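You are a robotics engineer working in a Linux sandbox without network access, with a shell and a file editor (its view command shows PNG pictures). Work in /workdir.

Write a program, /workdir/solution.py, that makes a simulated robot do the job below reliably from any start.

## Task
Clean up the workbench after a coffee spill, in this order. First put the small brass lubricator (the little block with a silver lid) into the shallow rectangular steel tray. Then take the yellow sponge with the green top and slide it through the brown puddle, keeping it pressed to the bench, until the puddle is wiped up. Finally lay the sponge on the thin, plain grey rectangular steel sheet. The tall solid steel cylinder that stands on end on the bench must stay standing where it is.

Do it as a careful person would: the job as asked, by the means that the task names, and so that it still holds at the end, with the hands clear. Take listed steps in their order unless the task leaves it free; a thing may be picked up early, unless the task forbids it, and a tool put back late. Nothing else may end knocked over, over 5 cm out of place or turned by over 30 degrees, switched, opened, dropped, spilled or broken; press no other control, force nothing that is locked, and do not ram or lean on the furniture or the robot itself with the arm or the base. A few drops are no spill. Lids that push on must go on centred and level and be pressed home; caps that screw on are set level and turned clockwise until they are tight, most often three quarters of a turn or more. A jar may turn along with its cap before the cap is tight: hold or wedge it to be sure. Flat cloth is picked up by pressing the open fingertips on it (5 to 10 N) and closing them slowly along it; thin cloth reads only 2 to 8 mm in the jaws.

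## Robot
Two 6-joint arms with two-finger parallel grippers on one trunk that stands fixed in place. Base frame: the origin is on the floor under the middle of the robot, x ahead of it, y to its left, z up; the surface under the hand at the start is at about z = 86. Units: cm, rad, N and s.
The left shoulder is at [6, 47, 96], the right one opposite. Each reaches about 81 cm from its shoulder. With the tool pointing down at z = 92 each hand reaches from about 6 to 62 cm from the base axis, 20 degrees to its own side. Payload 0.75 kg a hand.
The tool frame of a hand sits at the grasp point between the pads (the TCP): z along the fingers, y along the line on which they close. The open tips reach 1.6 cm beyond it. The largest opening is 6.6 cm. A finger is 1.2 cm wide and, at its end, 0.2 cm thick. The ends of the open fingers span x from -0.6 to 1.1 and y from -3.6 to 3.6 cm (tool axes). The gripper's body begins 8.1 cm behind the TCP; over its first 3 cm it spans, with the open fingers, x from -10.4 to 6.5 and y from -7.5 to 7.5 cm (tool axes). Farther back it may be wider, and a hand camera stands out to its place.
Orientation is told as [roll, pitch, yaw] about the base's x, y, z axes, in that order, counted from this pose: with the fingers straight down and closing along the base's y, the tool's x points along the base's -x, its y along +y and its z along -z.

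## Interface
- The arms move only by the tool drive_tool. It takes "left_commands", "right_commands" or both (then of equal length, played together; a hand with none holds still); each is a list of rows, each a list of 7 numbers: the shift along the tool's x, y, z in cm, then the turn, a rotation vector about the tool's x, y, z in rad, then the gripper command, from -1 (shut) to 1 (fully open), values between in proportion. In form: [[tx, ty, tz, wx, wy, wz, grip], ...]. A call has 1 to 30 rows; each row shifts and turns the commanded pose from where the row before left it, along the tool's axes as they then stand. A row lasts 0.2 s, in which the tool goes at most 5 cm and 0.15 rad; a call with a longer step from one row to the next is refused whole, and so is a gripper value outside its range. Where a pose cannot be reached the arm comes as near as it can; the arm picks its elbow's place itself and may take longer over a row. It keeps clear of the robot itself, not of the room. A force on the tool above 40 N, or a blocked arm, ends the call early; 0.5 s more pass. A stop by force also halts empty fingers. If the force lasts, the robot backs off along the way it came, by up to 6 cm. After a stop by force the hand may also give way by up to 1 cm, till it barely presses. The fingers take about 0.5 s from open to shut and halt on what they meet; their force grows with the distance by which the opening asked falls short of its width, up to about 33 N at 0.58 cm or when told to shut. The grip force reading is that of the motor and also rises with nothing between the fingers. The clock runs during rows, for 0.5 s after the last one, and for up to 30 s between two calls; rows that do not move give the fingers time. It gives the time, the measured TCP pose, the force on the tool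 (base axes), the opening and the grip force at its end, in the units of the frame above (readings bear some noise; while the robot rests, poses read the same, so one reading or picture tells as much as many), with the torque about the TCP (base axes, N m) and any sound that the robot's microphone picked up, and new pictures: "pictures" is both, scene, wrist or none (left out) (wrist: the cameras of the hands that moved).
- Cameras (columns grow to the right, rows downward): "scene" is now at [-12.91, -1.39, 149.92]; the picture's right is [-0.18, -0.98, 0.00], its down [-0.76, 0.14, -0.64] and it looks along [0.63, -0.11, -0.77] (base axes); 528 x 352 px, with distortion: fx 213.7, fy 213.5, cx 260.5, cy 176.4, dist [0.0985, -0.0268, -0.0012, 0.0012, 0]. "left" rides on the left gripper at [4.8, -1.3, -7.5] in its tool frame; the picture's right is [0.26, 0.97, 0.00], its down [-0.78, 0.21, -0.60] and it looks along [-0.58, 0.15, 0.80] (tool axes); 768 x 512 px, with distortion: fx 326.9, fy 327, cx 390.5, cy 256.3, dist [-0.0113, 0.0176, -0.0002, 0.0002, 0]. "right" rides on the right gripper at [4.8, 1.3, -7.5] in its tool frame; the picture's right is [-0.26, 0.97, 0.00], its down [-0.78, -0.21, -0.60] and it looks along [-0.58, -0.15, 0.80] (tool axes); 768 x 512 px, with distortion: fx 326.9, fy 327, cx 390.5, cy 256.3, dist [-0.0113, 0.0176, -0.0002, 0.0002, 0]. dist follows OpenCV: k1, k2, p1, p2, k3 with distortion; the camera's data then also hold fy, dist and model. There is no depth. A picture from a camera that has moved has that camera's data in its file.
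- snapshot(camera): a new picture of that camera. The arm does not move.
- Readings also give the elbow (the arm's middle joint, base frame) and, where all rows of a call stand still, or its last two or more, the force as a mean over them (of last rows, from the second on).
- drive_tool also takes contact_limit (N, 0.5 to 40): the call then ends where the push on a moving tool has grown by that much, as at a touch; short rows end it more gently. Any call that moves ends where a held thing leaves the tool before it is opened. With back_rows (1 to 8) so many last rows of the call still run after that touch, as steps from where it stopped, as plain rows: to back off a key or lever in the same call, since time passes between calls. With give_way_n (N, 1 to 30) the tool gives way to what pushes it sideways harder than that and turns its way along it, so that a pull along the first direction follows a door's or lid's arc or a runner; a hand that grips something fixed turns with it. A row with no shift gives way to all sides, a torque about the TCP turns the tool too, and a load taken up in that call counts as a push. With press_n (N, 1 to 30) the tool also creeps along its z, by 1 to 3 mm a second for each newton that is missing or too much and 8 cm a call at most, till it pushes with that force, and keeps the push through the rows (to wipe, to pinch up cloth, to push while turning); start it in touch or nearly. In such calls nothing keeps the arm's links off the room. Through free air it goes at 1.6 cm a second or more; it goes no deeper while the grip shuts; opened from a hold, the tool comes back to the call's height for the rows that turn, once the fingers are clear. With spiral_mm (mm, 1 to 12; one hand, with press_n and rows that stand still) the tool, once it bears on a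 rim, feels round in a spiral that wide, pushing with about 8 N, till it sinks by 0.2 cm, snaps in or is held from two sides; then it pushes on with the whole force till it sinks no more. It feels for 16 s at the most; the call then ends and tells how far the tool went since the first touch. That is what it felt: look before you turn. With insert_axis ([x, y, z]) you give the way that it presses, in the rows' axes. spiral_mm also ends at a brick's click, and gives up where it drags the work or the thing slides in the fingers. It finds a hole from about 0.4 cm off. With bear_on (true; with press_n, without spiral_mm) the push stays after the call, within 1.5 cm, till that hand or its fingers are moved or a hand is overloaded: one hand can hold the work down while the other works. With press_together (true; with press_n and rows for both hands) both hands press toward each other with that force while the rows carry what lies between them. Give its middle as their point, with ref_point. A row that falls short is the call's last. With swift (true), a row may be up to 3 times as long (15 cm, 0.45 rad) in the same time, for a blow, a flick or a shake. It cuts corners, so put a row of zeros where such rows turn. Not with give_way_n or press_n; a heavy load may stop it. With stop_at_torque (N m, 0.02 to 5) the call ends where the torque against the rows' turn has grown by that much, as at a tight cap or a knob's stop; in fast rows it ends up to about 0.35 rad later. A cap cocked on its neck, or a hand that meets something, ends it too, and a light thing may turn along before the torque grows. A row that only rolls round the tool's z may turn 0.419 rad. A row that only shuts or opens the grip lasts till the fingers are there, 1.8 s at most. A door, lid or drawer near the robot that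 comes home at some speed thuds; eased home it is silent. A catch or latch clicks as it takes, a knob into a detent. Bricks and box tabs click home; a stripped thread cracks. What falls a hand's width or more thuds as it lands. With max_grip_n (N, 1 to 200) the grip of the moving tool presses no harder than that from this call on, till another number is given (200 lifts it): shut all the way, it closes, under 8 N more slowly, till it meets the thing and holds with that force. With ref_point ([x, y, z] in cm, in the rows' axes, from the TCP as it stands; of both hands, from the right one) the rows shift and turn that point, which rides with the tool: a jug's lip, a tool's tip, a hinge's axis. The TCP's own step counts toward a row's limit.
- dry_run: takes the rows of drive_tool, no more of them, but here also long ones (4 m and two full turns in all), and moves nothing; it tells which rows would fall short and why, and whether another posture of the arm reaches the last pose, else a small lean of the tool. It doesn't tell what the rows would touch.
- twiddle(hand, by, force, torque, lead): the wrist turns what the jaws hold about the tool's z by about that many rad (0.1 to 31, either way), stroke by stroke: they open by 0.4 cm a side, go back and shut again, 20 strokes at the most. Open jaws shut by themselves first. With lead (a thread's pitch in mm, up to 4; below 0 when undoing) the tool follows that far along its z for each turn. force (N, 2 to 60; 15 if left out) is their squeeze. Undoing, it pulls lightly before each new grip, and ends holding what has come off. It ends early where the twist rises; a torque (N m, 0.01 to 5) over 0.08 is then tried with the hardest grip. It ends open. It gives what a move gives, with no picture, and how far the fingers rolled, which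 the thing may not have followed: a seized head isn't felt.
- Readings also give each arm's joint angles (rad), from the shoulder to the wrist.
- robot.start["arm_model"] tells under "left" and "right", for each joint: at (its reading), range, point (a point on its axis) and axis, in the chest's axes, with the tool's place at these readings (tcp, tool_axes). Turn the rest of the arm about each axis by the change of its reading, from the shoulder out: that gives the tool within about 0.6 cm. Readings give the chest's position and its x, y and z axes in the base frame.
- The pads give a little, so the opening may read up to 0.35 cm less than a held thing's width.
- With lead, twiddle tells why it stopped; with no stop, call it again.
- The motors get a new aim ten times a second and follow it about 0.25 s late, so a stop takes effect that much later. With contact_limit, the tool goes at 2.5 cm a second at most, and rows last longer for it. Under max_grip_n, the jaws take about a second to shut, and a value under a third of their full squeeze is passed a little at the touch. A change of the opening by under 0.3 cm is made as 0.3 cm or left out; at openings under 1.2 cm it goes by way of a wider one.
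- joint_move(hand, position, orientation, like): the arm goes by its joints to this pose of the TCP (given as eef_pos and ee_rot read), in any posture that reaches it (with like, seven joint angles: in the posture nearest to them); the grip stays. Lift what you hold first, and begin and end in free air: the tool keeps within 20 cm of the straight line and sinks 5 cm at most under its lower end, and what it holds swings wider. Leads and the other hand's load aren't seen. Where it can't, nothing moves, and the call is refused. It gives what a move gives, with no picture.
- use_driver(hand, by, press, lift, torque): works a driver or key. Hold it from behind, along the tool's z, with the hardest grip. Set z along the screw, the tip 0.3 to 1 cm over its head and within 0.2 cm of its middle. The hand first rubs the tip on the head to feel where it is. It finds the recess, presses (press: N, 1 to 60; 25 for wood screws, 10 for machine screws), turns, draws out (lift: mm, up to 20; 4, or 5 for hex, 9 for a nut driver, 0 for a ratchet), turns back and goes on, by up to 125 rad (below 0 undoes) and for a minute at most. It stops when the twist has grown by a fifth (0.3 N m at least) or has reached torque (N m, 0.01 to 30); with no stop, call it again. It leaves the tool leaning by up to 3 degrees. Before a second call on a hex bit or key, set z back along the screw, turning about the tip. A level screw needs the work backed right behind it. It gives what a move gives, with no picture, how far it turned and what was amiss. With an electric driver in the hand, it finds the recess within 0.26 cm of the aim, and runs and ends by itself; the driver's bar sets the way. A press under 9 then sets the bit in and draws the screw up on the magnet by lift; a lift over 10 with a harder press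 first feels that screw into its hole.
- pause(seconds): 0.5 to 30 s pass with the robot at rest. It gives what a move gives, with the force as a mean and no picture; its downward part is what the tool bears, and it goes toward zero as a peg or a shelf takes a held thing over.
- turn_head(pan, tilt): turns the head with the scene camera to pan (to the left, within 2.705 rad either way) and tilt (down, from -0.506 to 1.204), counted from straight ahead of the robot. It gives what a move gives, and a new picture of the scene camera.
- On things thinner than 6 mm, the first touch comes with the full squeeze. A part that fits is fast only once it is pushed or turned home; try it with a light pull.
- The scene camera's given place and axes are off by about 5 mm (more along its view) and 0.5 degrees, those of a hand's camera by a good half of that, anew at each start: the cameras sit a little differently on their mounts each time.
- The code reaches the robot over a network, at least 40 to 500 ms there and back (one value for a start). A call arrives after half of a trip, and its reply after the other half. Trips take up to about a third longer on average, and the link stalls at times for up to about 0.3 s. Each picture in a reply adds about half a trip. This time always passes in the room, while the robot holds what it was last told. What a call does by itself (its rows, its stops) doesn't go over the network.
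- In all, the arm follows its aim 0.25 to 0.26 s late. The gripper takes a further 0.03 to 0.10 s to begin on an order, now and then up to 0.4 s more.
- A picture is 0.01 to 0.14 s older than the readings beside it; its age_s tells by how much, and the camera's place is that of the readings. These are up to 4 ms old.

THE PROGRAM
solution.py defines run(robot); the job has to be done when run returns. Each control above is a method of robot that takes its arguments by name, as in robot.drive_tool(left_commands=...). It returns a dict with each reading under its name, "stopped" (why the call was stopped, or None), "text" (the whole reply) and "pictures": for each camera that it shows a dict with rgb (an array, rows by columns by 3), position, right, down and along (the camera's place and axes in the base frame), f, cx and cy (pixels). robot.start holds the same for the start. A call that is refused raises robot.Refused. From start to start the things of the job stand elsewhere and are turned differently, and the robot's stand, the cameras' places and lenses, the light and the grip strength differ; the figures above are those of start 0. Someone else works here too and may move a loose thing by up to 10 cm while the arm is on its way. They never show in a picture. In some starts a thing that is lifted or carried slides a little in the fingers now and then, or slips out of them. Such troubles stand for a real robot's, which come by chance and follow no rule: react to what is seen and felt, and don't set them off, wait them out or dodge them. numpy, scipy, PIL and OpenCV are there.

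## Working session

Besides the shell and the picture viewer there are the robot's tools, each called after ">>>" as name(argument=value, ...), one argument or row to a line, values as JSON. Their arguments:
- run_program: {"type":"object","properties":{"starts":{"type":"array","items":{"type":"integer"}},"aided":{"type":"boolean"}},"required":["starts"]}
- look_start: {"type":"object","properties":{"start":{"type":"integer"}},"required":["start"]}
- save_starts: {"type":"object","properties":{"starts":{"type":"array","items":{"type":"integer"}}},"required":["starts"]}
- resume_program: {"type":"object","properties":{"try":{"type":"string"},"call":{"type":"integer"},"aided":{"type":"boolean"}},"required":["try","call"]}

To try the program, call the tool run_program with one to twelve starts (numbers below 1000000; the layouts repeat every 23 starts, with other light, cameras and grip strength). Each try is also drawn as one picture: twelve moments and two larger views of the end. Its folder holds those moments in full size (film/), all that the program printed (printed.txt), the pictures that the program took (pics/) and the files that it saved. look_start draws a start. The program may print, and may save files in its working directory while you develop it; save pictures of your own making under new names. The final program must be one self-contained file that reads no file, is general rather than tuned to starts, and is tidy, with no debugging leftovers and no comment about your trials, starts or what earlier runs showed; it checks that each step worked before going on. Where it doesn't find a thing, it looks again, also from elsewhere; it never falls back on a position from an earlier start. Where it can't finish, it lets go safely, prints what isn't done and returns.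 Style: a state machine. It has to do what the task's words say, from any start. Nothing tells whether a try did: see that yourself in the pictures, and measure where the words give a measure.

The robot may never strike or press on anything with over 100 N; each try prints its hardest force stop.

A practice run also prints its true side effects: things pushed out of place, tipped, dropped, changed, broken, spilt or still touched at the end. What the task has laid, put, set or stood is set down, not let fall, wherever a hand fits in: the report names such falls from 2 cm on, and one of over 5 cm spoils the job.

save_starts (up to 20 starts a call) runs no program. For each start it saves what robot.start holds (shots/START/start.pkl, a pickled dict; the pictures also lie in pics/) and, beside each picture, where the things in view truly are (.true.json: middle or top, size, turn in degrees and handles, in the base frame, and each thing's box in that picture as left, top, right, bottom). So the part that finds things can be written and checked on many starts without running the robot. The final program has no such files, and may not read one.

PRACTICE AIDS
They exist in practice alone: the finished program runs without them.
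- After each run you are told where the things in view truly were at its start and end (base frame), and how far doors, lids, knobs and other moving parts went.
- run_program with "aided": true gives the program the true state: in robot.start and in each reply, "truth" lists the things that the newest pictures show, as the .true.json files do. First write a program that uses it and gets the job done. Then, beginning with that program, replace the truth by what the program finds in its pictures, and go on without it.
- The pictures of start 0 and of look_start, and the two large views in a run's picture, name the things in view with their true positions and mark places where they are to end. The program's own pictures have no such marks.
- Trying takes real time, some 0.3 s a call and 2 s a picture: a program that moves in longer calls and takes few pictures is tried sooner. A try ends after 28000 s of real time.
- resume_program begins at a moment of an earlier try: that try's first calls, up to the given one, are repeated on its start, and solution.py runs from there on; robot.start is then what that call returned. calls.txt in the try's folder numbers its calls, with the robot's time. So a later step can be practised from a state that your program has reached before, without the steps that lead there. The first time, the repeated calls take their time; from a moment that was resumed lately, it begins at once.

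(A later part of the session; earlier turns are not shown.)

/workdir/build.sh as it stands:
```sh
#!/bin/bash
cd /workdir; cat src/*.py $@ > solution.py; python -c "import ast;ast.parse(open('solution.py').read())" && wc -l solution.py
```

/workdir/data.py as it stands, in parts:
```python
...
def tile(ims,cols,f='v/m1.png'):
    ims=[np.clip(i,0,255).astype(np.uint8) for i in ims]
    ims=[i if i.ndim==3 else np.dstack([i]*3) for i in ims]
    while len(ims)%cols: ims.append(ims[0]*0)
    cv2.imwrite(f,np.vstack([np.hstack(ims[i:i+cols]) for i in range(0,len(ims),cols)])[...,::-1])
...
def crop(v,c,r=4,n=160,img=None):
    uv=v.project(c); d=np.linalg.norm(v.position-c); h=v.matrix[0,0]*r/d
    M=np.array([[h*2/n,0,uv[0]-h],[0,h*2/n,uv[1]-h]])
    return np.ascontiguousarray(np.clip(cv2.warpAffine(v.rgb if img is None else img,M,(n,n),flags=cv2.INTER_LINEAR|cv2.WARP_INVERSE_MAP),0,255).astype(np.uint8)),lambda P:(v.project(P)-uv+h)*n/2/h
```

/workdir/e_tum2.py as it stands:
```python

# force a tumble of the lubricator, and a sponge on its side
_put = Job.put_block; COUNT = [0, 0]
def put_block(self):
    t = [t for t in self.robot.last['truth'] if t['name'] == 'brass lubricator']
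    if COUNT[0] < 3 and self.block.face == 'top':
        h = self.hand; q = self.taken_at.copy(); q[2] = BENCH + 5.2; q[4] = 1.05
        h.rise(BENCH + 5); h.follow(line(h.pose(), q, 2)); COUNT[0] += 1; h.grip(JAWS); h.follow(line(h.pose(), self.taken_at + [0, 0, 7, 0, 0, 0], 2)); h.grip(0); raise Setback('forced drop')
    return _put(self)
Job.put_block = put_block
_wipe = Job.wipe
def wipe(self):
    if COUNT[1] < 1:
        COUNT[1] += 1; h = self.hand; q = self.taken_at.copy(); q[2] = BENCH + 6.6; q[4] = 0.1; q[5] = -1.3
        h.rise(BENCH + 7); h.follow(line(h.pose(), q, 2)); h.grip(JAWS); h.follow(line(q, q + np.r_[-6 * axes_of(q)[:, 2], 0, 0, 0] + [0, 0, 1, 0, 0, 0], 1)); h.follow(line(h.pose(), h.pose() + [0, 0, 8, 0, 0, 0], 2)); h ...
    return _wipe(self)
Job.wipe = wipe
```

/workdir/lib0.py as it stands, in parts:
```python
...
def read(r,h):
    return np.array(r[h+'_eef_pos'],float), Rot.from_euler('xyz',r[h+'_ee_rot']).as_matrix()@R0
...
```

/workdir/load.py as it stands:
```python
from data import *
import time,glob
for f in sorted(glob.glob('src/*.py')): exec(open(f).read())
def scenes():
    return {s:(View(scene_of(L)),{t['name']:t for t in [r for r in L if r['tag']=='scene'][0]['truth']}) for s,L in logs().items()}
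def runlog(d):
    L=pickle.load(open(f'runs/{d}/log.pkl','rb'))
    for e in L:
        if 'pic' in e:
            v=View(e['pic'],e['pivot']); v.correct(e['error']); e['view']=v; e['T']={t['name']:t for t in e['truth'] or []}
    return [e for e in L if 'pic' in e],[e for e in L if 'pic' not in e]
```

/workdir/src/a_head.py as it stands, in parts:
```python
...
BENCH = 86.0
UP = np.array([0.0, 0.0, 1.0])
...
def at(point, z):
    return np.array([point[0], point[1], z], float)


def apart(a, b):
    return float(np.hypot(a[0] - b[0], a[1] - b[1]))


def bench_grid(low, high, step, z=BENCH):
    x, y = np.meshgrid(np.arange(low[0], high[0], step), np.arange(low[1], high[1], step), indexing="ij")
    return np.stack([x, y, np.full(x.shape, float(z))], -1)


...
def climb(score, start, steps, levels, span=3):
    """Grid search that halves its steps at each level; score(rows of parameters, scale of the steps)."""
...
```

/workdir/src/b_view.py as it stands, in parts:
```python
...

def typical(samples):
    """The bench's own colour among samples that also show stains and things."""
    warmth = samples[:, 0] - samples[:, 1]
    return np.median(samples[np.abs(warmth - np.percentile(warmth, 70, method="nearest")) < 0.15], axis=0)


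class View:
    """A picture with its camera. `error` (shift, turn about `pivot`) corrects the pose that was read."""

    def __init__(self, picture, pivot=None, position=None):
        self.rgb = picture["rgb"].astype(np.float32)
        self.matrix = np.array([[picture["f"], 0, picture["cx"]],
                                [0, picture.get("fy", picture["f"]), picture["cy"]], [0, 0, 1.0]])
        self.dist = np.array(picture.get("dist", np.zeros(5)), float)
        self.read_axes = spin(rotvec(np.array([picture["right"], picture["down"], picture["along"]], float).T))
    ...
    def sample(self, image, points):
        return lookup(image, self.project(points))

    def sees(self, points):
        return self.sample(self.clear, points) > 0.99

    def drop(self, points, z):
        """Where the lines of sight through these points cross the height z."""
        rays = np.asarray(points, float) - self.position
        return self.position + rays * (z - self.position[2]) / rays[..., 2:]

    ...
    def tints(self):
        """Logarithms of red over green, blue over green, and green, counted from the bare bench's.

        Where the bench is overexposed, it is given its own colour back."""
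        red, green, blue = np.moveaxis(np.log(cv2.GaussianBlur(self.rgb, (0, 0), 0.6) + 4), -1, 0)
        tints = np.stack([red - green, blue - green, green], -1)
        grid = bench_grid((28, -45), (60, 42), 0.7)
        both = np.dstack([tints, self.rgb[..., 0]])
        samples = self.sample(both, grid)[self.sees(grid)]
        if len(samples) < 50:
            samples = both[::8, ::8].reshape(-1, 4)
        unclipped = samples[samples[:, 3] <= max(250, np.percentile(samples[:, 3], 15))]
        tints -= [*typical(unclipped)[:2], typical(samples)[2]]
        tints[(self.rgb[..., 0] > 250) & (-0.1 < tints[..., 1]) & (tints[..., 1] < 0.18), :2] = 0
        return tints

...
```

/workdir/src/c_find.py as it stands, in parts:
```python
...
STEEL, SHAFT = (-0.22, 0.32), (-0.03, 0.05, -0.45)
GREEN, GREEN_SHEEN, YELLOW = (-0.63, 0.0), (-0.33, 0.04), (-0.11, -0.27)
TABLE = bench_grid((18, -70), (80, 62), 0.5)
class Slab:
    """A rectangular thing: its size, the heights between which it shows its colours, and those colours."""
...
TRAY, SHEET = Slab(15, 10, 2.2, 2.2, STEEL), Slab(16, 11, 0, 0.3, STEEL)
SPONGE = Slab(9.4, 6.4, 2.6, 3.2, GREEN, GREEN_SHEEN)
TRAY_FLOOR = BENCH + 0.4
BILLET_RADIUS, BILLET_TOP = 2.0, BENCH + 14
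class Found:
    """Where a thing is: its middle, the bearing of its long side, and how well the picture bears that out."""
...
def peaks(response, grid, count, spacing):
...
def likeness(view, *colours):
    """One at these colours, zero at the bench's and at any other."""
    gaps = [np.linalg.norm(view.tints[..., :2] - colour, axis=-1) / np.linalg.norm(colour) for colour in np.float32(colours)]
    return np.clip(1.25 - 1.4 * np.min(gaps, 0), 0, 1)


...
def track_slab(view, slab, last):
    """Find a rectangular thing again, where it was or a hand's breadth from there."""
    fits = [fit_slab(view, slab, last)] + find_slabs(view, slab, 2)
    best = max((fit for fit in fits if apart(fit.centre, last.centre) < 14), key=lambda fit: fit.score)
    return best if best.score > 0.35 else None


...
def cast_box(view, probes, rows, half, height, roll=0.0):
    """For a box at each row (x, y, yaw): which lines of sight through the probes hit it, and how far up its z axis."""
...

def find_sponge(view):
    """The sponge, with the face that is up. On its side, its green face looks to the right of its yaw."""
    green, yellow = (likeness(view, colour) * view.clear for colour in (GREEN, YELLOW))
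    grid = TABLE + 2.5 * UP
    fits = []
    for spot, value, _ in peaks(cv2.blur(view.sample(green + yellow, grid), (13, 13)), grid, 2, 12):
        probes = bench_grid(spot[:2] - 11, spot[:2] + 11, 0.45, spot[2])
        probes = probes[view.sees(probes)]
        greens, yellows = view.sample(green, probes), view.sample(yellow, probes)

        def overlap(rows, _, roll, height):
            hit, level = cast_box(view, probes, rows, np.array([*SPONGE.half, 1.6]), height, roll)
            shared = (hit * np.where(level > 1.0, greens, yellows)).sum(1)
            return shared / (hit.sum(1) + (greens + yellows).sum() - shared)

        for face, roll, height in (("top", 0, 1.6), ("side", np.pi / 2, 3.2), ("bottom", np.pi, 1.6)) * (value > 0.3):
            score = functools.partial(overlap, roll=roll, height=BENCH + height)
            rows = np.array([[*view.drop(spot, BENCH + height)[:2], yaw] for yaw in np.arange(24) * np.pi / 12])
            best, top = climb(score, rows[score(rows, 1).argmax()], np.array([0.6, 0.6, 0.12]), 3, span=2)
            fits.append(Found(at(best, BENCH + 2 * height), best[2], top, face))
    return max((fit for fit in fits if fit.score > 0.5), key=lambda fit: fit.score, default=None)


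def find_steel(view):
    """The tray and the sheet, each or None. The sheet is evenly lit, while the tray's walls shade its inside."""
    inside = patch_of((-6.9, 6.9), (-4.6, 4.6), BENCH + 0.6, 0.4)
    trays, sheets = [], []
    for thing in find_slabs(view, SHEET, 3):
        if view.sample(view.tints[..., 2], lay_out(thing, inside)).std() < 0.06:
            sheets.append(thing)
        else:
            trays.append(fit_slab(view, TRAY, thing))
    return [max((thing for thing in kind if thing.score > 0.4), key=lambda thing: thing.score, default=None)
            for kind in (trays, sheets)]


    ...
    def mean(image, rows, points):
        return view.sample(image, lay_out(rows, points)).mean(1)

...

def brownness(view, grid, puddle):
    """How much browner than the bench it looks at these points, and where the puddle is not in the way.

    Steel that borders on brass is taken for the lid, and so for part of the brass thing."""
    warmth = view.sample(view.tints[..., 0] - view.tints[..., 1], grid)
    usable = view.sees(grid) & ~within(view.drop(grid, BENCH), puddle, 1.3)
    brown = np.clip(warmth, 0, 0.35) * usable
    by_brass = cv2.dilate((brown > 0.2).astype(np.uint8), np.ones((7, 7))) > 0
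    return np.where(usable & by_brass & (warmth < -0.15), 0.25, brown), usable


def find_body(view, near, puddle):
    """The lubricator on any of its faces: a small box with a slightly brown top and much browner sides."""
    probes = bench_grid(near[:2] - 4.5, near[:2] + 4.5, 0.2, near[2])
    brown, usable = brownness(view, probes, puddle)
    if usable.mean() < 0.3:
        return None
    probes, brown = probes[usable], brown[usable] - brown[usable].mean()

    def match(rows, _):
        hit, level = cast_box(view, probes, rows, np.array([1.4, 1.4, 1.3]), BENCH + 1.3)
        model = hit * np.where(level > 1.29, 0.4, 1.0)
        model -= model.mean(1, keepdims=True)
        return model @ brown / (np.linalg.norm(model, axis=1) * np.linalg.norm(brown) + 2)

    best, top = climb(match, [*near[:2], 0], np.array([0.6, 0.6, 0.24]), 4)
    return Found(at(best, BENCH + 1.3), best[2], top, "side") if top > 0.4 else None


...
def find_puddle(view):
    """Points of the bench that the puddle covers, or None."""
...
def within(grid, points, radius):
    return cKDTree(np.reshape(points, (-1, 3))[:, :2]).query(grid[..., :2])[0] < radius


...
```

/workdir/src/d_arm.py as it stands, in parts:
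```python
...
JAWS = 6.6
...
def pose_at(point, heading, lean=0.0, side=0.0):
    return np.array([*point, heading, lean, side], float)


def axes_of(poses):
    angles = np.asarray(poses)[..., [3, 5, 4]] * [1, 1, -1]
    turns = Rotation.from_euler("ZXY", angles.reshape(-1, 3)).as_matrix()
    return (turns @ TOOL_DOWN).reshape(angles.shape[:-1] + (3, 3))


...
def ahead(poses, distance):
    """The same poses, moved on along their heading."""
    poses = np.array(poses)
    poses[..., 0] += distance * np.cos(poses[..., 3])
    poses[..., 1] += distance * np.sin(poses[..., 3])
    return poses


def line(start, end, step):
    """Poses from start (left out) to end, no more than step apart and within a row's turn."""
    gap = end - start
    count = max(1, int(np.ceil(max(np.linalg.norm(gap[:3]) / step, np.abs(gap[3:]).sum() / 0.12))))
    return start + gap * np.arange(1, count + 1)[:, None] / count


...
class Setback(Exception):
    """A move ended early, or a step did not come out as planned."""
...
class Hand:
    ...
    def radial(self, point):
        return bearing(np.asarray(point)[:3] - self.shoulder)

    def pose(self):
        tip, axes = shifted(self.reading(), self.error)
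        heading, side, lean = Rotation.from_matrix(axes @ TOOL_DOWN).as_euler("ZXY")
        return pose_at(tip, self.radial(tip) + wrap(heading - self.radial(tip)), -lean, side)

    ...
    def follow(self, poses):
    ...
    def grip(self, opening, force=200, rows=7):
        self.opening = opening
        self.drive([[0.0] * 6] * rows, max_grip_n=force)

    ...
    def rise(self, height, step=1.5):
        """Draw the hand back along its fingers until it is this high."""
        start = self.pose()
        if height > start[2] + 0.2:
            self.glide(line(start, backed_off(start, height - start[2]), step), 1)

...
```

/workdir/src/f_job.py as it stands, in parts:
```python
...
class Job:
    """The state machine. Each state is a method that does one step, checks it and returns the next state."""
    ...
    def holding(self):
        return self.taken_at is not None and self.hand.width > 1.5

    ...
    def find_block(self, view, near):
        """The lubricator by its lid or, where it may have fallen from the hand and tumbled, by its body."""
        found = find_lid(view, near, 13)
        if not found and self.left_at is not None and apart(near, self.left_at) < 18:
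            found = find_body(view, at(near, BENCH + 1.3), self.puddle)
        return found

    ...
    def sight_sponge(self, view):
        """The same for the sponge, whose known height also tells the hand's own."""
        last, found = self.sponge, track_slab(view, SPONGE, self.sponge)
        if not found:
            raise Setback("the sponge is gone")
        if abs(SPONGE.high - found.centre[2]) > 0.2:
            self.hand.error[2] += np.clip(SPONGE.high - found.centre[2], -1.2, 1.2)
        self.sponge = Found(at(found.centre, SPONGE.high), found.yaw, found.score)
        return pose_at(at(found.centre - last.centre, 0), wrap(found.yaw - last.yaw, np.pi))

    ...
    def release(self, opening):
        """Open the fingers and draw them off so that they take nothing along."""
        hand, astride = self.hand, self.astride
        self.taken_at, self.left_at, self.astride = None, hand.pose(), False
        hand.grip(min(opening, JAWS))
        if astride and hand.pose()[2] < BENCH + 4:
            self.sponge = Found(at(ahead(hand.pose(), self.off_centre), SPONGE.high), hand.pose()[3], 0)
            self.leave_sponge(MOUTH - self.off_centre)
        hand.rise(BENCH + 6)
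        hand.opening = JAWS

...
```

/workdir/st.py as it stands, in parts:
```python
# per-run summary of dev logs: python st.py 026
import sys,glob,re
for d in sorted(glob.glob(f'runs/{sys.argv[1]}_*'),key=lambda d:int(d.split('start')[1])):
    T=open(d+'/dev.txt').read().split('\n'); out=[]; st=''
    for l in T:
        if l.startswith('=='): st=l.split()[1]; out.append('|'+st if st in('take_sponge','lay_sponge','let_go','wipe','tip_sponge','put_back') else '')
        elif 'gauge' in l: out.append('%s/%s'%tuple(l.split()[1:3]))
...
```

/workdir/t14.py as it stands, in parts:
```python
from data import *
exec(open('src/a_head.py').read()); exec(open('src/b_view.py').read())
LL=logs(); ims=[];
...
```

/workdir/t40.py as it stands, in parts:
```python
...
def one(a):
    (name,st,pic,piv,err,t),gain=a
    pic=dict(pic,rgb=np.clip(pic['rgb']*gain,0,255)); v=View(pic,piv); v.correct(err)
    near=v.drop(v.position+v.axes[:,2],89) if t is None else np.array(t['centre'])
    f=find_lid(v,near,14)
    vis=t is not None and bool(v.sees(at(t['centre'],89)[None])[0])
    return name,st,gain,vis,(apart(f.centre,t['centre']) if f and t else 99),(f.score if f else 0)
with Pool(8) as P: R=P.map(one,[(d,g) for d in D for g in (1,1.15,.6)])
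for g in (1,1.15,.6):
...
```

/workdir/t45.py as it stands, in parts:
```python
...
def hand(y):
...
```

View /workdir/runs/032_start12/film.png

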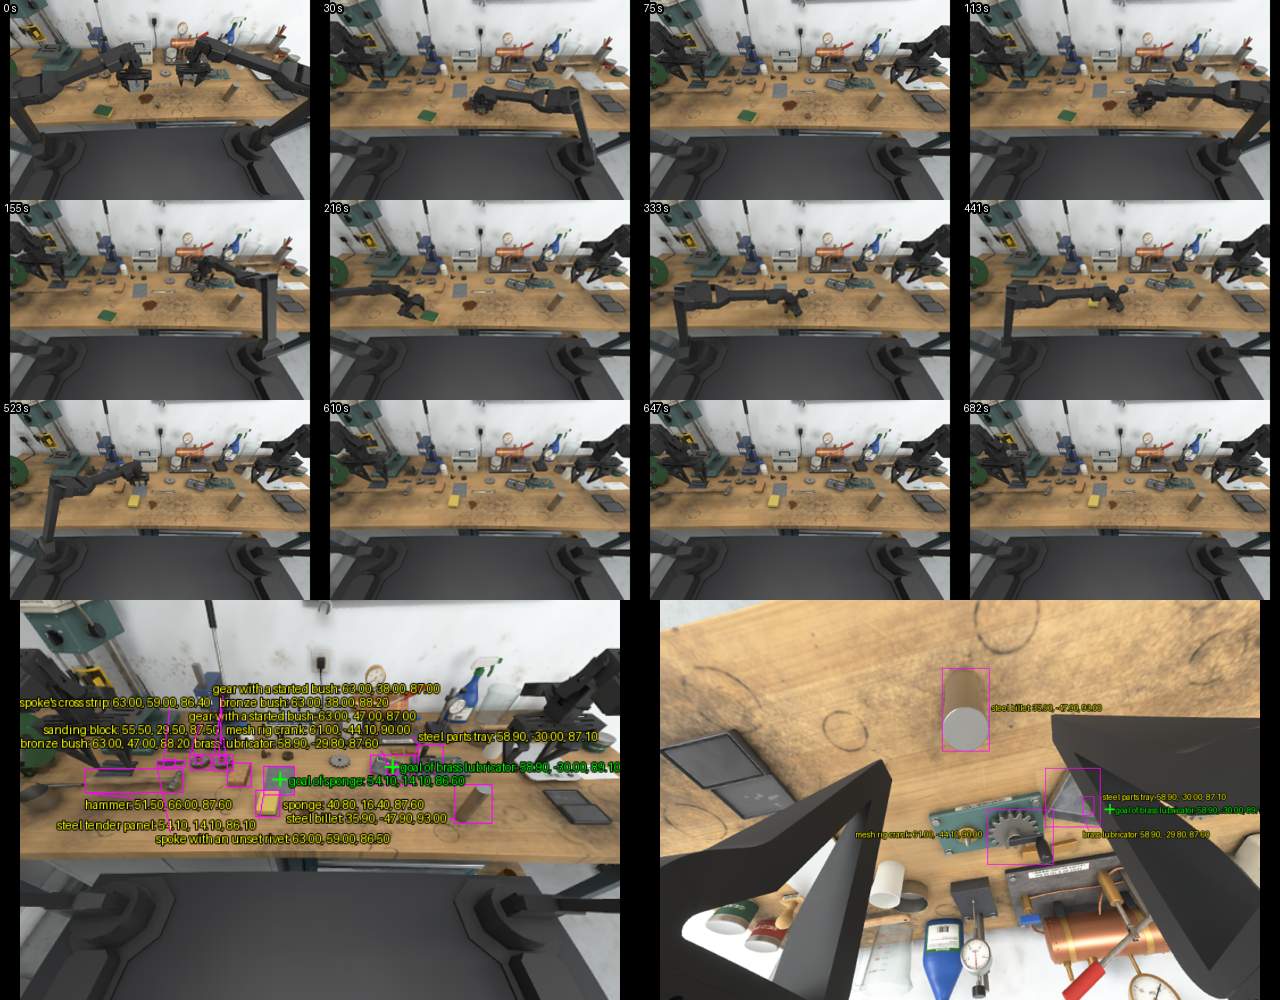

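```bash
cd /workdir
cat > t46.py <<'E'
exec(open('load.py').read())
ims=[]
for d,idx in (('032_start12',(5,6,9,10,13,14)),('032_start20',None)):
    L,_=runlog(d); pu=find_puddle(L[0]['view'])
    if idx is None: idx=[i for i,e in enumerate(L) if e['state'] in('seek_block','take_block')][-6:]
    for i in idx:
        e=L[i]; v=e['view']; t=e['T']['brass lubricator']; c=np.array(t['centre']); f=find_body(v,at(c,87.3),pu); print(d,i,c,t['tilt'],f and (f.centre-c,round(f.score,2)), e['T'].get('steel parts tray',{}).get('centre'))
        ims.append(crop(v,c,6,190)[0]); ims.append(crop(v,c,6,190,100+400*(v.tints[...,0]-v.tints[...,1]))[0])
tile(ims,6)
E
python t46.py; grep -n -E '^== (put_block|survey)|track_slab' runs/032_start20/dev.txt | head -24 | cut -c1-100
```

```text
032_start12 5 [29.2 -6.3 87.2] 90 (array([0.38, 1.42, 0.1 ]), 0.48) [58.9, -30.0, 87.1]
032_start12 6 [29.2 -6.3 87.2] 90 None [58.9, -30.0, 87.1]
032_start12 9 [29.2 -6.3 87.2] 90 (array([0.52, 0.67, 0.1 ]), 0.51) [58.9, -30.0, 87.1]
032_start12 10 [ 30.4 -13.1  87.2] 90 (array([0.53, 0.08, 0.1 ]), 0.62) [58.9, -30.0, 87.1]
032_start12 13 [ 30.4 -13.1  87.2] 90 (array([0.52, 0.45, 0.1 ]), 0.49) [58.9, -30.0, 87.1]
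032_start12 14 [ 30.4 -13.1  87.2] 90 (array([0.6 , 0.37, 0.1 ]), 0.5) [58.9, -30.0, 87.1]
032_start20 9 [ 36.9 -20.3  87.2] 90 (array([0.75, 0.15, 0.1 ]), 0.54) [45.7, -27.9, 87.1]
032_start20 10 [ 36.9 -20.3  87.2] 90 (array([0.75, 0.15, 0.1 ]), 0.56) [45.7, -27.9, 87.1]
032_start20 11 [ 28.6 -22.   87.2] 90 None [45.7, -27.9, 87.1]
032_start20 13 [ 28.6 -22.   87.2] 90 (array([0.45, 0.45, 0.1 ]), 0.59) [45.7, -27.9, 87.1]
032_start20 14 [ 28.6 -22.   87.2] 90 (array([0.53, 0.3 , 0.1 ]), 0.57) [45.7, -27.9, 87.1]
032_start20 15 [ 28.6 -22.   87.2] 90 (array([0.52, 0.53, 0.1 ]), 0.55) [45.7, -27.9, 87.1]
1:== survey #0 t=0
29:== survey #20 t=31
31:   track_slab (array([ 45.27, -26.72,  88.2 ]), -5, 0.87)
32:   track_slab (array([55.48, 14.22, 86.3 ]), 90, 0.87)
61:== survey #42 t=68
63:   track_slab (array([ 45.75, -27.62,  88.2 ]), -1, 0.87)
64:   track_slab (array([55.48, 14.22, 86.3 ]), 90, 0.87)
86:== survey #54 t=89
88:   track_slab (array([ 45.75, -27.62,  88.2 ]), -1, 0.87)
89:   track_slab (array([55.48, 14.22, 86.3 ]), 90, 0.87)
113:== put_block #69 t=112
121:   track_slab (array([ 45.51, -27.8 ,  88.31]), -2, 0.71)
136:   track_slab (array([ 45.59, -28.17,  88.2 ]), -3, 0.99)
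137:== survey #92 t=136
139:   track_slab (array([ 45.78, -27.64,  88.2 ]), -2, 0.87)
140:   track_slab (array([55.48, 14.22, 86.3 ]), 90, 0.87)
145:   track_slab (array([38.52, 20.11, 89.2 ]), 32, 0.98)
150:   track_slab (array([38.44, 20.02, 89.34]), 32, 0.93)
154:   track_slab (array([38.48, 20.06, 89.25]), 32, 0.76)
162:   track_slab (array([38.49, 20.09, 89.21]), 32, 0.65)
165:   track_slab (array([38.49, 20.07, 89.24]), 32, 0.67)
168:   track_slab (array([38.54, 20.11, 89.2 ]), 32, 0.67)
171:   track_slab (array([38.5 , 20.06, 89.2 ]), 32, 0.7)
174:   track_slab (array([38.49, 20.12, 89.17]), 34, 0.74)
```

View /workdir/v/m1.png

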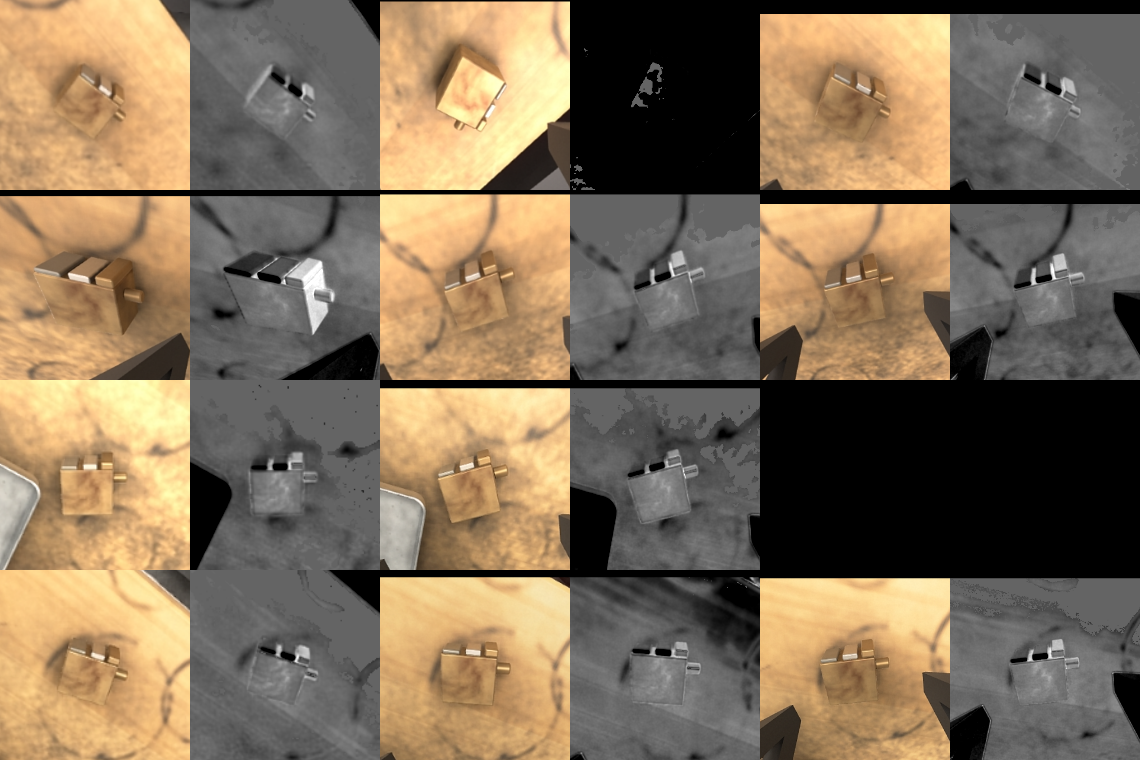

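```bash
cd /workdir && python - <<'E'
p='src/b_view.py'; s=open(p).read()
old=s[s.index('def typical('):s.index('class View:')]
new='''def bench_colour(samples):
    """The bench's own tints, from samples (three tints, red) that also show stains, things and glare."""
    warmth, red = samples[:, 0] - samples[:, 1], samples[:, 3]
    excess = warmth - np.percentile(warmth, 70, method="nearest")
    rough = np.median(samples[np.abs(excess) < 0.15], axis=0)
    unclipped = (excess > -0.15) & (excess < 0.3) & (samples[:, 2] > rough[2] - 0.5) & (red < 251)
    if rough[3] > 240 and unclipped.sum() > 20:
        rough[:2] = np.median(samples[unclipped, :2], axis=0)
    return rough[:3]


'''
s=s.replace(old,new)
s=s.replace('''        unclipped = samples[samples[:, 3] <= max(250, np.percentile(samples[:, 3], 15))]
        tints -= [*typical(unclipped)[:2], typical(samples)[2]]
''','''        tints -= bench_colour(samples)
''')
open(p,'w').write(s)
p='src/c_find.py'; s=open(p).read()
old=s[s.index('def brownness(view'):s.index('    def match(rows, _):')]
new='''def find_body(view, near, puddle):
    """The lubricator on any of its faces: a small box with a slightly brown top and much browner sides."""
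    probes = bench_grid(near[:2] - 4.5, near[:2] + 4.5, 0.2, BENCH + 1.3)
    usable = view.sees(probes) & ~within(view.drop(probes, BENCH), puddle, 1.3)
    if usable.mean() < 0.3:
        return None
    warmth = view.sample(view.tints[..., 0] - view.tints[..., 1], probes)
    warmth -= np.median(warmth[usable])
    lid = (warmth < -0.15) & (cv2.dilate((usable & (warmth > 0.2)).astype(np.uint8), np.ones((7, 7))) > 0)
    brown = np.where(lid, 0.25, np.clip(warmth, 0, 0.35))[usable]
    probes, brown = probes[usable], brown - brown.mean()

'''
s=s.replace(old,new)
s=s.replace("SPONGE = Slab(9.4, 6.4, 2.6, 3.2, GREEN, GREEN_SHEEN)\n","SPONGE, UPTURNED_SPONGE = Slab(9.4, 6.4, 2.6, 3.2, GREEN, GREEN_SHEEN), Slab(9.4, 6.4, 0.6, 3.2, YELLOW)\n")
open(p,'w').write(s)
p='src/f_job.py'; s=open(p).read()
s=s.replace("find_body(view, at(near, BENCH + 1.3), self.puddle)","find_body(view, near, self.puddle)")
s=s.replace("self.hand.width > 1.5","1.5 < self.hand.width < 6.3")
s=s.replace('''        last, found = self.sponge, track_slab(view, SPONGE, self.sponge)
''','''        last = self.sponge
        found = track_slab(view, UPTURNED_SPONGE if last.face == "bottom" else SPONGE, last)
''').replace("found.yaw, found.score)\n        return pose_at(at(found.centre","found.yaw, found.score, last.face)\n        return pose_at(at(found.centre")
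s=s.replace('''            self.sponge = Found(at(ahead(hand.pose(), self.off_centre), SPONGE.high), hand.pose()[3], 0)
''','''            middle = ahead(hand.pose(), self.off_centre)
            self.sponge = Found(at(middle, SPONGE.high), middle[3], 0, self.sponge.face)
''')
open(p,'w').write(s)
E
sed -i 's/f=find_lid(v,near,14)$/f=find_lid(v,near,14)/' t40.py; python - <<'E'
s=open('/workdir/t40.py').read(); s=s[:s.index('ims=[]')]; s=s.replace('(1,1.15,.6)','(1,1.2)'); open('/workdir/t40.py','w').write(s)
E
python t40.py; python t46.py | cut -c1-90
cat > t47.py <<'E'
exec(open('load.py').read())
L,_=runlog('032_start12')
for i in (66,67,69,71):
    e=L[i]; v=e['view']; t=e['T']['sponge']; f=find_sponge(v); print(t['centre'],t.get('yaw'),f.face,f.centre,np.degrees(f.yaw),f.score)
    g=track_slab(v,UPTURNED_SPONGE,f); print('   ',g and (g.centre,np.degrees(g.yaw),g.score))
E
python t47.py
```

```text
1 119 91 true min [0.6  0.66 0.74 0.74 0.75] false max [0 0 0 0]
  missed [('027_start61', 'take_block', True)]
1.2 119 89 true min [0.57 0.63 0.63 0.64 0.64] false max [0 0 0 0]
  missed [('013_start49', 'seek_block', True), ('013_start49', 'seek_block', True), ('027_start61', 'take_block', True), ('029_start49', 'seek_block', True), ('029_start49', 'seek_block', True)]
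032_start12 5 [29.2 -6.3 87.2] 90 (array([0.38, 1.42, 0.1 ]), 0.48) [58.9, -30.0, 87.1]
032_start12 6 [29.2 -6.3 87.2] 90 (array([ 0.6 , -0.15,  0.1 ]), 0.62) [58.9, -30.0, 87.1]
032_start12 9 [29.2 -6.3 87.2] 90 (array([0.53, 0.67, 0.1 ]), 0.52) [58.9, -30.0, 87.1]
032_start12 10 [ 30.4 -13.1  87.2] 90 (array([0.53, 0.08, 0.1 ]), 0.61) [58.9, -30.0, 87.1
032_start12 13 [ 30.4 -13.1  87.2] 90 (array([0.52, 0.45, 0.1 ]), 0.5) [58.9, -30.0, 87.1]
032_start12 14 [ 30.4 -13.1  87.2] 90 (array([0.6 , 0.37, 0.1 ]), 0.51) [58.9, -30.0, 87.1
032_start20 9 [ 36.9 -20.3  87.2] 90 (array([0.75, 0.15, 0.1 ]), 0.53) [45.7, -27.9, 87.1]
032_start20 10 [ 36.9 -20.3  87.2] 90 (array([0.75, 0.15, 0.1 ]), 0.62) [45.7, -27.9, 87.1
032_start20 11 [ 28.6 -22.   87.2] 90 None [45.7, -27.9, 87.1]
032_start20 13 [ 28.6 -22.   87.2] 90 (array([0.45, 0.45, 0.1 ]), 0.59) [45.7, -27.9, 87.1
032_start20 14 [ 28.6 -22.   87.2] 90 (array([0.82, 0.6 , 0.1 ]), 0.55) [45.7, -27.9, 87.1
032_start20 15 [ 28.6 -22.   87.2] 90 (array([0.45, 0.38, 0.1 ]), 0.55) [45.7, -27.9, 87.1
[40.8, 16.4, 87.6] None bottom [41.03 17.1  89.2 ] -1.7188733853924696 0.7691273847747014
    (array([41.06, 16.98, 89.2 ]), np.float64(-4.94176098300335), 0.8726150393486023)Traceback (most recent call last):
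  File "/workdir/t47.py", line 4, in <module>
    e=L[i]; v=e['view']; t=e['T']['sponge']; f=find_sponge(v); print(t['centre'],t.get('yaw'),f.face,f.centre,np.degrees(f.yaw),f.score)
                                                                                              ^^^^^^
AttributeError: 'NoneType' object has no attribute 'face'
```

```bash
cd /workdir && cat > t47.py <<'E'
exec(open('load.py').read())
L,_=runlog('032_start12')
v=L[67]['view']; c=np.array([40.8,16.4,89.2]); print(v.sample(v.tints,c+np.array([[0,0,0],[2,1,0],[-3,0,0.],[8,8,-3]])))
L2,_=runlog('028_start4'); w=[e for e in L2 if e['state']=='seek_sponge'][0]['view']
tile([cv2.resize(i,None,fx=.6,fy=.6) for i in(v.rgb,likeness(v,YELLOW)*255,w.rgb,likeness(w,YELLOW)*255)],2)
E
python t47.py
```

```text
[[-0.18 -0.13  0.2 ]
 [-0.18 -0.22  0.19]
 [ 0.    0.    0.19]
 [ 0.02 -0.02 -0.23]]
```

View /workdir/v/m1.png

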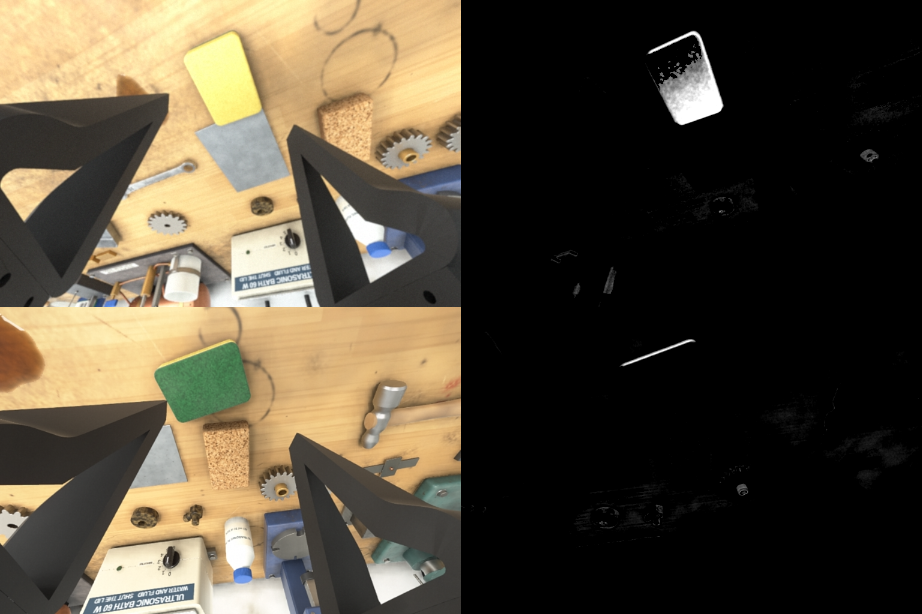

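```bash
cd /workdir && python - <<'E'
p='src/b_view.py'; s=open(p).read()
s=s.replace("(-0.1 < tints[..., 1])","(-0.04 < tints[..., 1])")
open(p,'w').write(s)
p='src/c_find.py'; s=open(p).read()
s=s.replace("GREEN, GREEN_SHEEN, YELLOW = (-0.63, 0.0), (-0.33, 0.04), (-0.11, -0.27)","GREEN, GREEN_SHEEN = (-0.63, 0.0), (-0.33, 0.04)\nYELLOW, YELLOW_SHEEN = (-0.11, -0.27), (-0.18, -0.13)")
s=s.replace("SPONGE, UPTURNED_SPONGE = Slab(9.4, 6.4, 2.6, 3.2, GREEN, GREEN_SHEEN), Slab(9.4, 6.4, 0.6, 3.2, YELLOW)\n","SPONGE = Slab(9.4, 6.4, 2.6, 3.2, GREEN, GREEN_SHEEN)\nUPTURNED_SPONGE = Slab(9.4, 6.4, 0.6, 3.2, YELLOW, YELLOW_SHEEN)\n")
s=s.replace("green, yellow = (likeness(view, colour) * view.clear for colour in (GREEN, YELLOW))","green, yellow = likeness(view, GREEN) * view.clear, likeness(view, YELLOW, YELLOW_SHEEN) * view.clear")
open(p,'w').write(s)
E
cat > t47.py <<'E'
exec(open('load.py').read())
L,_=runlog('032_start12')
for i in (66,67,69):
    e=L[i]; v=e['view']; t=e['T']['sponge']; f=find_sponge(v); print(t['centre'],f and (f.face,f.centre,np.degrees(f.yaw),f.score))
    g=track_slab(v,UPTURNED_SPONGE,f); print('   ',g and (g.centre,np.degrees(g.yaw),g.score))
sc=[]
for d in sorted(glob.glob('runs/028*')):
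    L,_=runlog(d[5:])
    for e in L:
        if e['state']=='seek_sponge' or (e['state']=='survey' and e is L[-1]): f=find_sponge(e['view']); sc.append(f and (f.face[0],round(f.score,2)))
print(sc)
E
python t47.py; python reg_scene.py | grep -v 011_start19
```

```text
[40.8, 16.4, 87.6] ('bottom', array([41.33, 17.1 , 89.2 ]), np.float64(-1.7188733853924696), 0.7629254446923528)
    (array([41.22, 16.98, 89.2 ]), np.float64(-5.371479329351468), 0.8406230211257935)
[40.8, 16.4, 87.6] ('bottom', array([41.54, 17.  , 89.2 ]), np.float64(-3.437746770784939), 0.7094309387123227)
    (array([41.61, 17.12, 89.2 ]), np.float64(-3.115458011023851), 0.7800782918930054)
[40.8, 16.4, 87.6] ('bottom', array([41.78, 17.13, 89.2 ]), np.float64(-5.156620156177409), 0.737998821169998)
    (array([41.66, 17.08, 89.2 ]), np.float64(-2.5783100780887045), 0.922262966632843)
[('t', 0.92), ('t', 0.65), ('t', 0.88), ('t', 0.64), ('t', 0.9), ('t', 0.61), ('t', 0.93), ('t', 0.71), ('t', 0.91), ('t', 0.56), ('t', 0.88), ('t', 0.66), ('t', 0.89), ('t', 0.66), ('t', 0.91), ('t', 0.59)]
gain 1.0 n 41 
max [43.61  0.89 99.    0.95  2.32  0.76  1.95  0.78 66.24  0.    0.13] 
min [ 0.06  0.55  0.19  0.    0.    0.49  0.07  0.61 56.96  0.    0.  ]
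gain 1.2 n 41 
max [43.6   0.9  99.    0.95  2.2   0.76  1.95  0.78 66.4   0.    0.33] 
min [ 0.08  0.6   0.19  0.    0.    0.49  0.12  0.52 57.28  0.    0.  ]
```

```bash
cd /workdir && python - <<'E'
p='src/c_find.py'; s=open(p).read()
old=s[s.index('def find_sponge(view):'):s.index('def find_steel(view):')]
new='''def fit_sponge(view, spot, green, yellow, face):
    """Fit the sponge, with this face up, to the green and the yellow round a spot."""
    roll, height = {"top": (0, 1.6), "side": (np.pi / 2, 3.2), "bottom": (np.pi, 1.6)}[face]
    probes = bench_grid(spot[:2] - 11, spot[:2] + 11, 0.45, spot[2])
    probes = probes[view.sees(probes)]
    greens, yellows = view.sample(green, probes), view.sample(yellow, probes)

    def overlap(rows, _):
        hit, level = cast_box(view, probes, rows, np.array([*SPONGE.half, 1.6]), BENCH + height, roll)
        shared = (hit * np.where(level > 1.0, greens, yellows)).sum(1)
        return shared / (hit.sum(1) + (greens + yellows).sum() - shared + 1)

    rows = np.array([[*view.drop(spot, BENCH + height)[:2], yaw] for yaw in np.arange(24) * np.pi / 12])
    best, top = climb(overlap, rows[overlap(rows, 1).argmax()], np.array([0.6, 0.6, 0.12]), 3, span=2)
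    return Found(at(best, BENCH + 2 * height), best[2], top, face)


def find_sponge(view):
    """The sponge, with the face that is up. On its side, its green face looks to the right of its yaw."""
    green, yellow, pale = (likeness(view, *colours) * view.clear
                           for colours in ([GREEN], [YELLOW], UPTURNED_SPONGE.colours))
    grid = TABLE + 2.5 * UP
    fits = [fit_sponge(view, spot, green, pale if face == "bottom" else yellow, face)
            for spot, value, _ in peaks(cv2.blur(view.sample(green + pale, grid), (13, 13)), grid, 3, 12) if value > 0.3
            for face in ("top", "side", "bottom")]
    return max((fit for fit in fits if fit.score > 0.45), key=lambda fit: fit.score, default=None)


'''
s=s.replace(old,new)
open(p,'w').write(s)
E
cat >> t47.py <<'E'
S=pickle.load(open('sceneviews.pkl','rb')); fp=[]
_f=fit_sponge
def fit_sponge(*a):
    r=_f(*a); fp.append(r.score if apart(r.centre,C)>8 else 0); return r
for name,pic,truth in S[::2]:
    C=[t for t in truth if t['name']=='sponge'][0]['centre']; find_sponge(View(pic))
print('false',np.sort(fp)[-5:])
E
python t47.py | tail -2; python reg_scene.py | grep min
```

```text
[('t', 0.94), ('t', 0.63), ('t', 0.92), ('t', 0.65), ('t', 0.92), ('t', 0.61), ('t', 0.94), ('t', 0.71), ('t', 0.92), ('t', 0.57), ('t', 0.89), ('t', 0.66), ('t', 0.9), ('t', 0.66), ('t', 0.91), ('t', 0.58)]
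false [0.21 0.21 0.21 0.21 0.22]
min [ 0.06  0.55  0.19  0.    0.    0.49  0.16  0.68 56.96  0.    0.  ]
min [ 0.08  0.6   0.19  0.    0.    0.49  0.16  0.6  57.28  0.    0.  ]
```

```bash
cd /workdir && sed -i 's/if fit.score > 0.45), key=lambda fit: fit.score, default=None)/if fit.score > 0.38), key=lambda fit: fit.score, default=None)/' src/c_find.py && grep -n '0.38' src/c_find.py && cat > e_side.py <<'E'

# stand the sponge on its side once; with an odd start hash, push it over the wrong way (upside down)
COUNT = [0, 0]
_wipe = Job.wipe
def wipe(self):
    if COUNT[1] < 1:
        COUNT[1] += 1; h = self.hand; a = self.taken_at.copy(); q = a.copy(); q[2] = BENCH + 7; q[3] = h.radial(q) - 1.45; q[4] = 0.0
        h.rise(BENCH + 7); h.follow(line(h.pose(), q, 2)); q[5] = 1.35; q[2] = BENCH + 6.6; h.follow(line(h.pose(), q, 2))
        self.taken_at = None; self.astride = False; h.grip(JAWS)
        h.follow(line(q, q + np.r_[-7 * axes_of(q)[:, 2], 0, 0, 0], 1)); h.follow(line(h.pose(), h.pose() + [0, 0, 8, 0, 0, 0], 2)); h.follow(line(h.pose(), a + [0, 0, 16, 0, 0, 0], 2)); raise Setback('forced drop')
    return _wipe(self)
Job.wipe = wipe
_tip = Job.tip_sponge
def tip_sponge(self):
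    if self.sheet.centre[1] > 18 and not COUNT[0]: COUNT[0] = 1; self.sponge.yaw += np.pi
    return _tip(self)
Job.tip_sponge = tip_sponge
_init = Job.__init__
def init(self, r): _init(self, r); self.block_in_tray = True
Job.__init__ = init
E
./build.sh z_dev.py e_side.py
```

```text
162:    return max((fit for fit in fits if fit.score > 0.38), key=lambda fit: fit.score, default=None)
1475 solution.py
```

>>> run_program(
  starts=[20,6],
  aided=true,
)

```text
start 20: the program ran to its end; ended at 129 s after 103 calls; force stops 0; side effects: none; picture: runs/033_start20/film.png
truly, at the start (base frame, cm): brass lubricator middle [34.8, -16.1, 87.5], turned 120.0 degrees; steel parts tray middle [45.1, -27.0, 87.1], turned -5.0 degrees; sponge middle [38.0, 19.9, 87.6]; steel tender panel middle [55.0, 14.0, 86.1], turned -90.0 degrees; steel billet middle [35.2, -42.2, 93.0], turned -118.0 degrees; 15 mm spanner middle [52.0, -4.5, 86.4], turned -88.0 degrees; sanding block middle [55.5, 29.5, 87.5], turned -2.0 degrees
truly, at the end (base frame, cm): brass lubricator middle [34.8, -16.1, 87.5], turned 120.0 degrees; steel parts tray middle [45.1, -27.0, 87.1], turned -5.0 degrees; sponge middle [54.8, 14.9, 87.9]; steel tender panel middle [55.0, 14.0, 86.1], turned -90.0 degrees; steel billet middle [35.2, -42.2, 93.0], turned -118.0 degrees; hammer middle [51.5, 66.0, 87.6], turned -88.0 degrees; mesh rig crank middle [61.0, -44.1, 90.0], turned to 0.0 degrees (shut 0.0, open 360.0); sanding block middle [55.5, 29.5, 87.5], turned -2.0 degrees; bronze bush middle [63.0, 47.0, 88.2], slid to 0.0 (shut 0.0, open 1.3); gear with a started bush middle [63.0, 47.0, 87.0], turned -90.0 degrees; bronze bush middle [63.0, 38.0, 88.2], slid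 to 0.0 (shut 0.0, open 1.3); gear with a started bush middle [63.0, 38.0, 87.0], turned -90.0 degrees; spoke's cross strip middle [63.0, 59.0, 86.4], turned to 0.0 degrees (shut 0.0, open 360.0); spoke with an unset rivet middle [63.0, 59.0, 86.5], turned -85.0 degrees
truly, parts that move: bronze bush slides from 0 (shut) to 13 (open) mm: 0 at the start, 0 to 0 on the way, 0 at the end; spoke's cross strip turns from 0 (shut) to 360 (open) degrees: 0 at the start, 0 to 0 on the way, 0 at the end; mesh rig crank turns from 0 (shut) to 360 (open) degrees: 0 at the start, 0 to 0 on the way, 0 at the end; bath timer turns from 0 (shut) to 180 (open) degrees: 0 at the start, 0 to 0 on the way, 0 at the end; top tool chest drawer slides from 0 (shut) to 375 (open) mm: 0 at the start, 0 to 0 on the way, 0 at the end; bath lid turns from 0 (shut) to 105 (open) degrees: -0 at the start, -0 to -0 on the way, -0 at the end; press ram slides from 0 (shut) to 45 (open) mm: -0 at the start, -0 to -0 on the way, -0 at the end
wipe: the left arm stopped: out of reach
sur rev see_s app_s aim_a tak_s wip che_w lay_s sur rev let_g

start 6: the program ran to its end; ended at 118 s after 72 calls; force stops 0; side effects: sponge was laid on the spill, not wiped over it; sponge was let fall 5 cm into its place; picture: runs/033_start6/film.png
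truly, at the start (base frame, cm): brass lubricator middle [30.6, -5.3, 87.5], turned 14.0 degrees; steel parts tray middle [44.8, -25.9, 87.1], turned -10.0 degrees; sponge middle [34.6, 31.0, 87.6]; steel tender panel middle [56.9, 21.2, 86.1], turned 85.0 degrees; steel billet middle [43.7, -38.1, 93.0], turned 138.0 degrees; 15 mm spanner middle [52.0, 0.5, 86.4], turned -88.0 degrees; sanding block middle [55.5, 34.5, 87.5], turned -2.0 degrees; oily eccentric middle [68.0, 17.0, 86.8], turned -40.0 degrees; sooty clack valve middle [68.4, 26.3, 87.8], turned -60.0 degrees; new change gear middle [65.0, -5.0, 86.6], turned -90.0 degrees
truly, at the end (base frame, cm): brass lubricator middle [30.6, -5.3, 87.5], turned 14.0 degrees; steel parts tray middle [44.8, -25.9, 87.1], turned -10.0 degrees; sponge middle [41.4, 32.9, 87.6]; steel tender panel middle [56.9, 21.2, 86.1], turned 85.0 degrees; steel billet middle [43.7, -38.1, 93.0], turned 138.0 degrees; sanding block middle [55.5, 34.5, 87.5], turned -2.0 degrees; bronze bush middle [63.0, 43.0, 88.2], slid to 0.0 (shut 0.0, open 1.3); gear with a started bush middle [63.0, 43.0, 87.0], turned -90.0 degrees; hammer middle [51.5, 71.0, 87.6], turned -88.0 degrees; mesh rig crank middle [61.0, -39.1, 90.0], turned to 0.0 degrees (shut 0.0, open 360.0); bronze bush middle [63.0, 52.0, 88.2], slid to 0.0 (shut 0.0, open 1.3); gear with a started bush middle [63.0, 52.0, 87.0], turned -90.0 degrees; sooty clack valve middle [68.4, 26.3, 87.8], turned -60.0 degrees; 15 mm spanner middle [52.0, 0.5, 86.4], turned -88.0 degrees; oily eccentric middle [68.0, 17.0, 86.8], turned -40.0 degrees; ink pad middle [41.0, -80.0, 86.8], turned -90.0 degrees
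truly, parts that move: bronze bush slides from 0 (shut) to 13 (open) mm: 0 at the start, 0 to 0 on the way, 0 at the end; spoke's cross strip turns from 0 (shut) to 360 (open) degrees: 0 at the start, 0 to 0 on the way, 0 at the end; mesh rig crank turns from 0 (shut) to 360 (open) degrees: 0 at the start, 0 to 0 on the way, 0 at the end
wipe: the left arm stopped: out of reach
survey: the left arm stopped: out of reach
survey: the left arm stopped: out of reach
survey: the left arm stopped: out of reach
survey: the left arm stopped: out of reach
survey: the left arm stopped: out of reach
survey: the left arm stopped: out of reach
survey: the left arm stopped: out of reach
survey: the left arm stopped: out of reach
survey: the left arm stopped: out of reach
survey: the left arm stopped: out of reach
park: the left arm stopped: out of reach
Not done: the puddle is not wiped up
Not done: the sponge is not on the sheet
sur rev see_s app_s aim_a tak_s aim_a tak_s let_g sur let_g sur let_g sur let_g sur let_g sur let_g sur let_g sur let_g sur let_g sur let_g sur let_g
```

```bash
cd /workdir && python st.py 033
```

```text
start6 |take_sponge 0.05/0.2 0.87/6.0 6.89/5.4 |take_sponge -0.02/0.0 0.07/-0.3 0.17/-1.1 |let_go |let_go |let_go |let_go |let_go |let_go |let_go |let_go |let_go |let_go |let_go
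start20 |take_sponge 0.05/0.1 0.35/-0.4 0.34/0.2 |wipe rem:None |lay_sponge 6.54/0.1 rem:None |let_go
```

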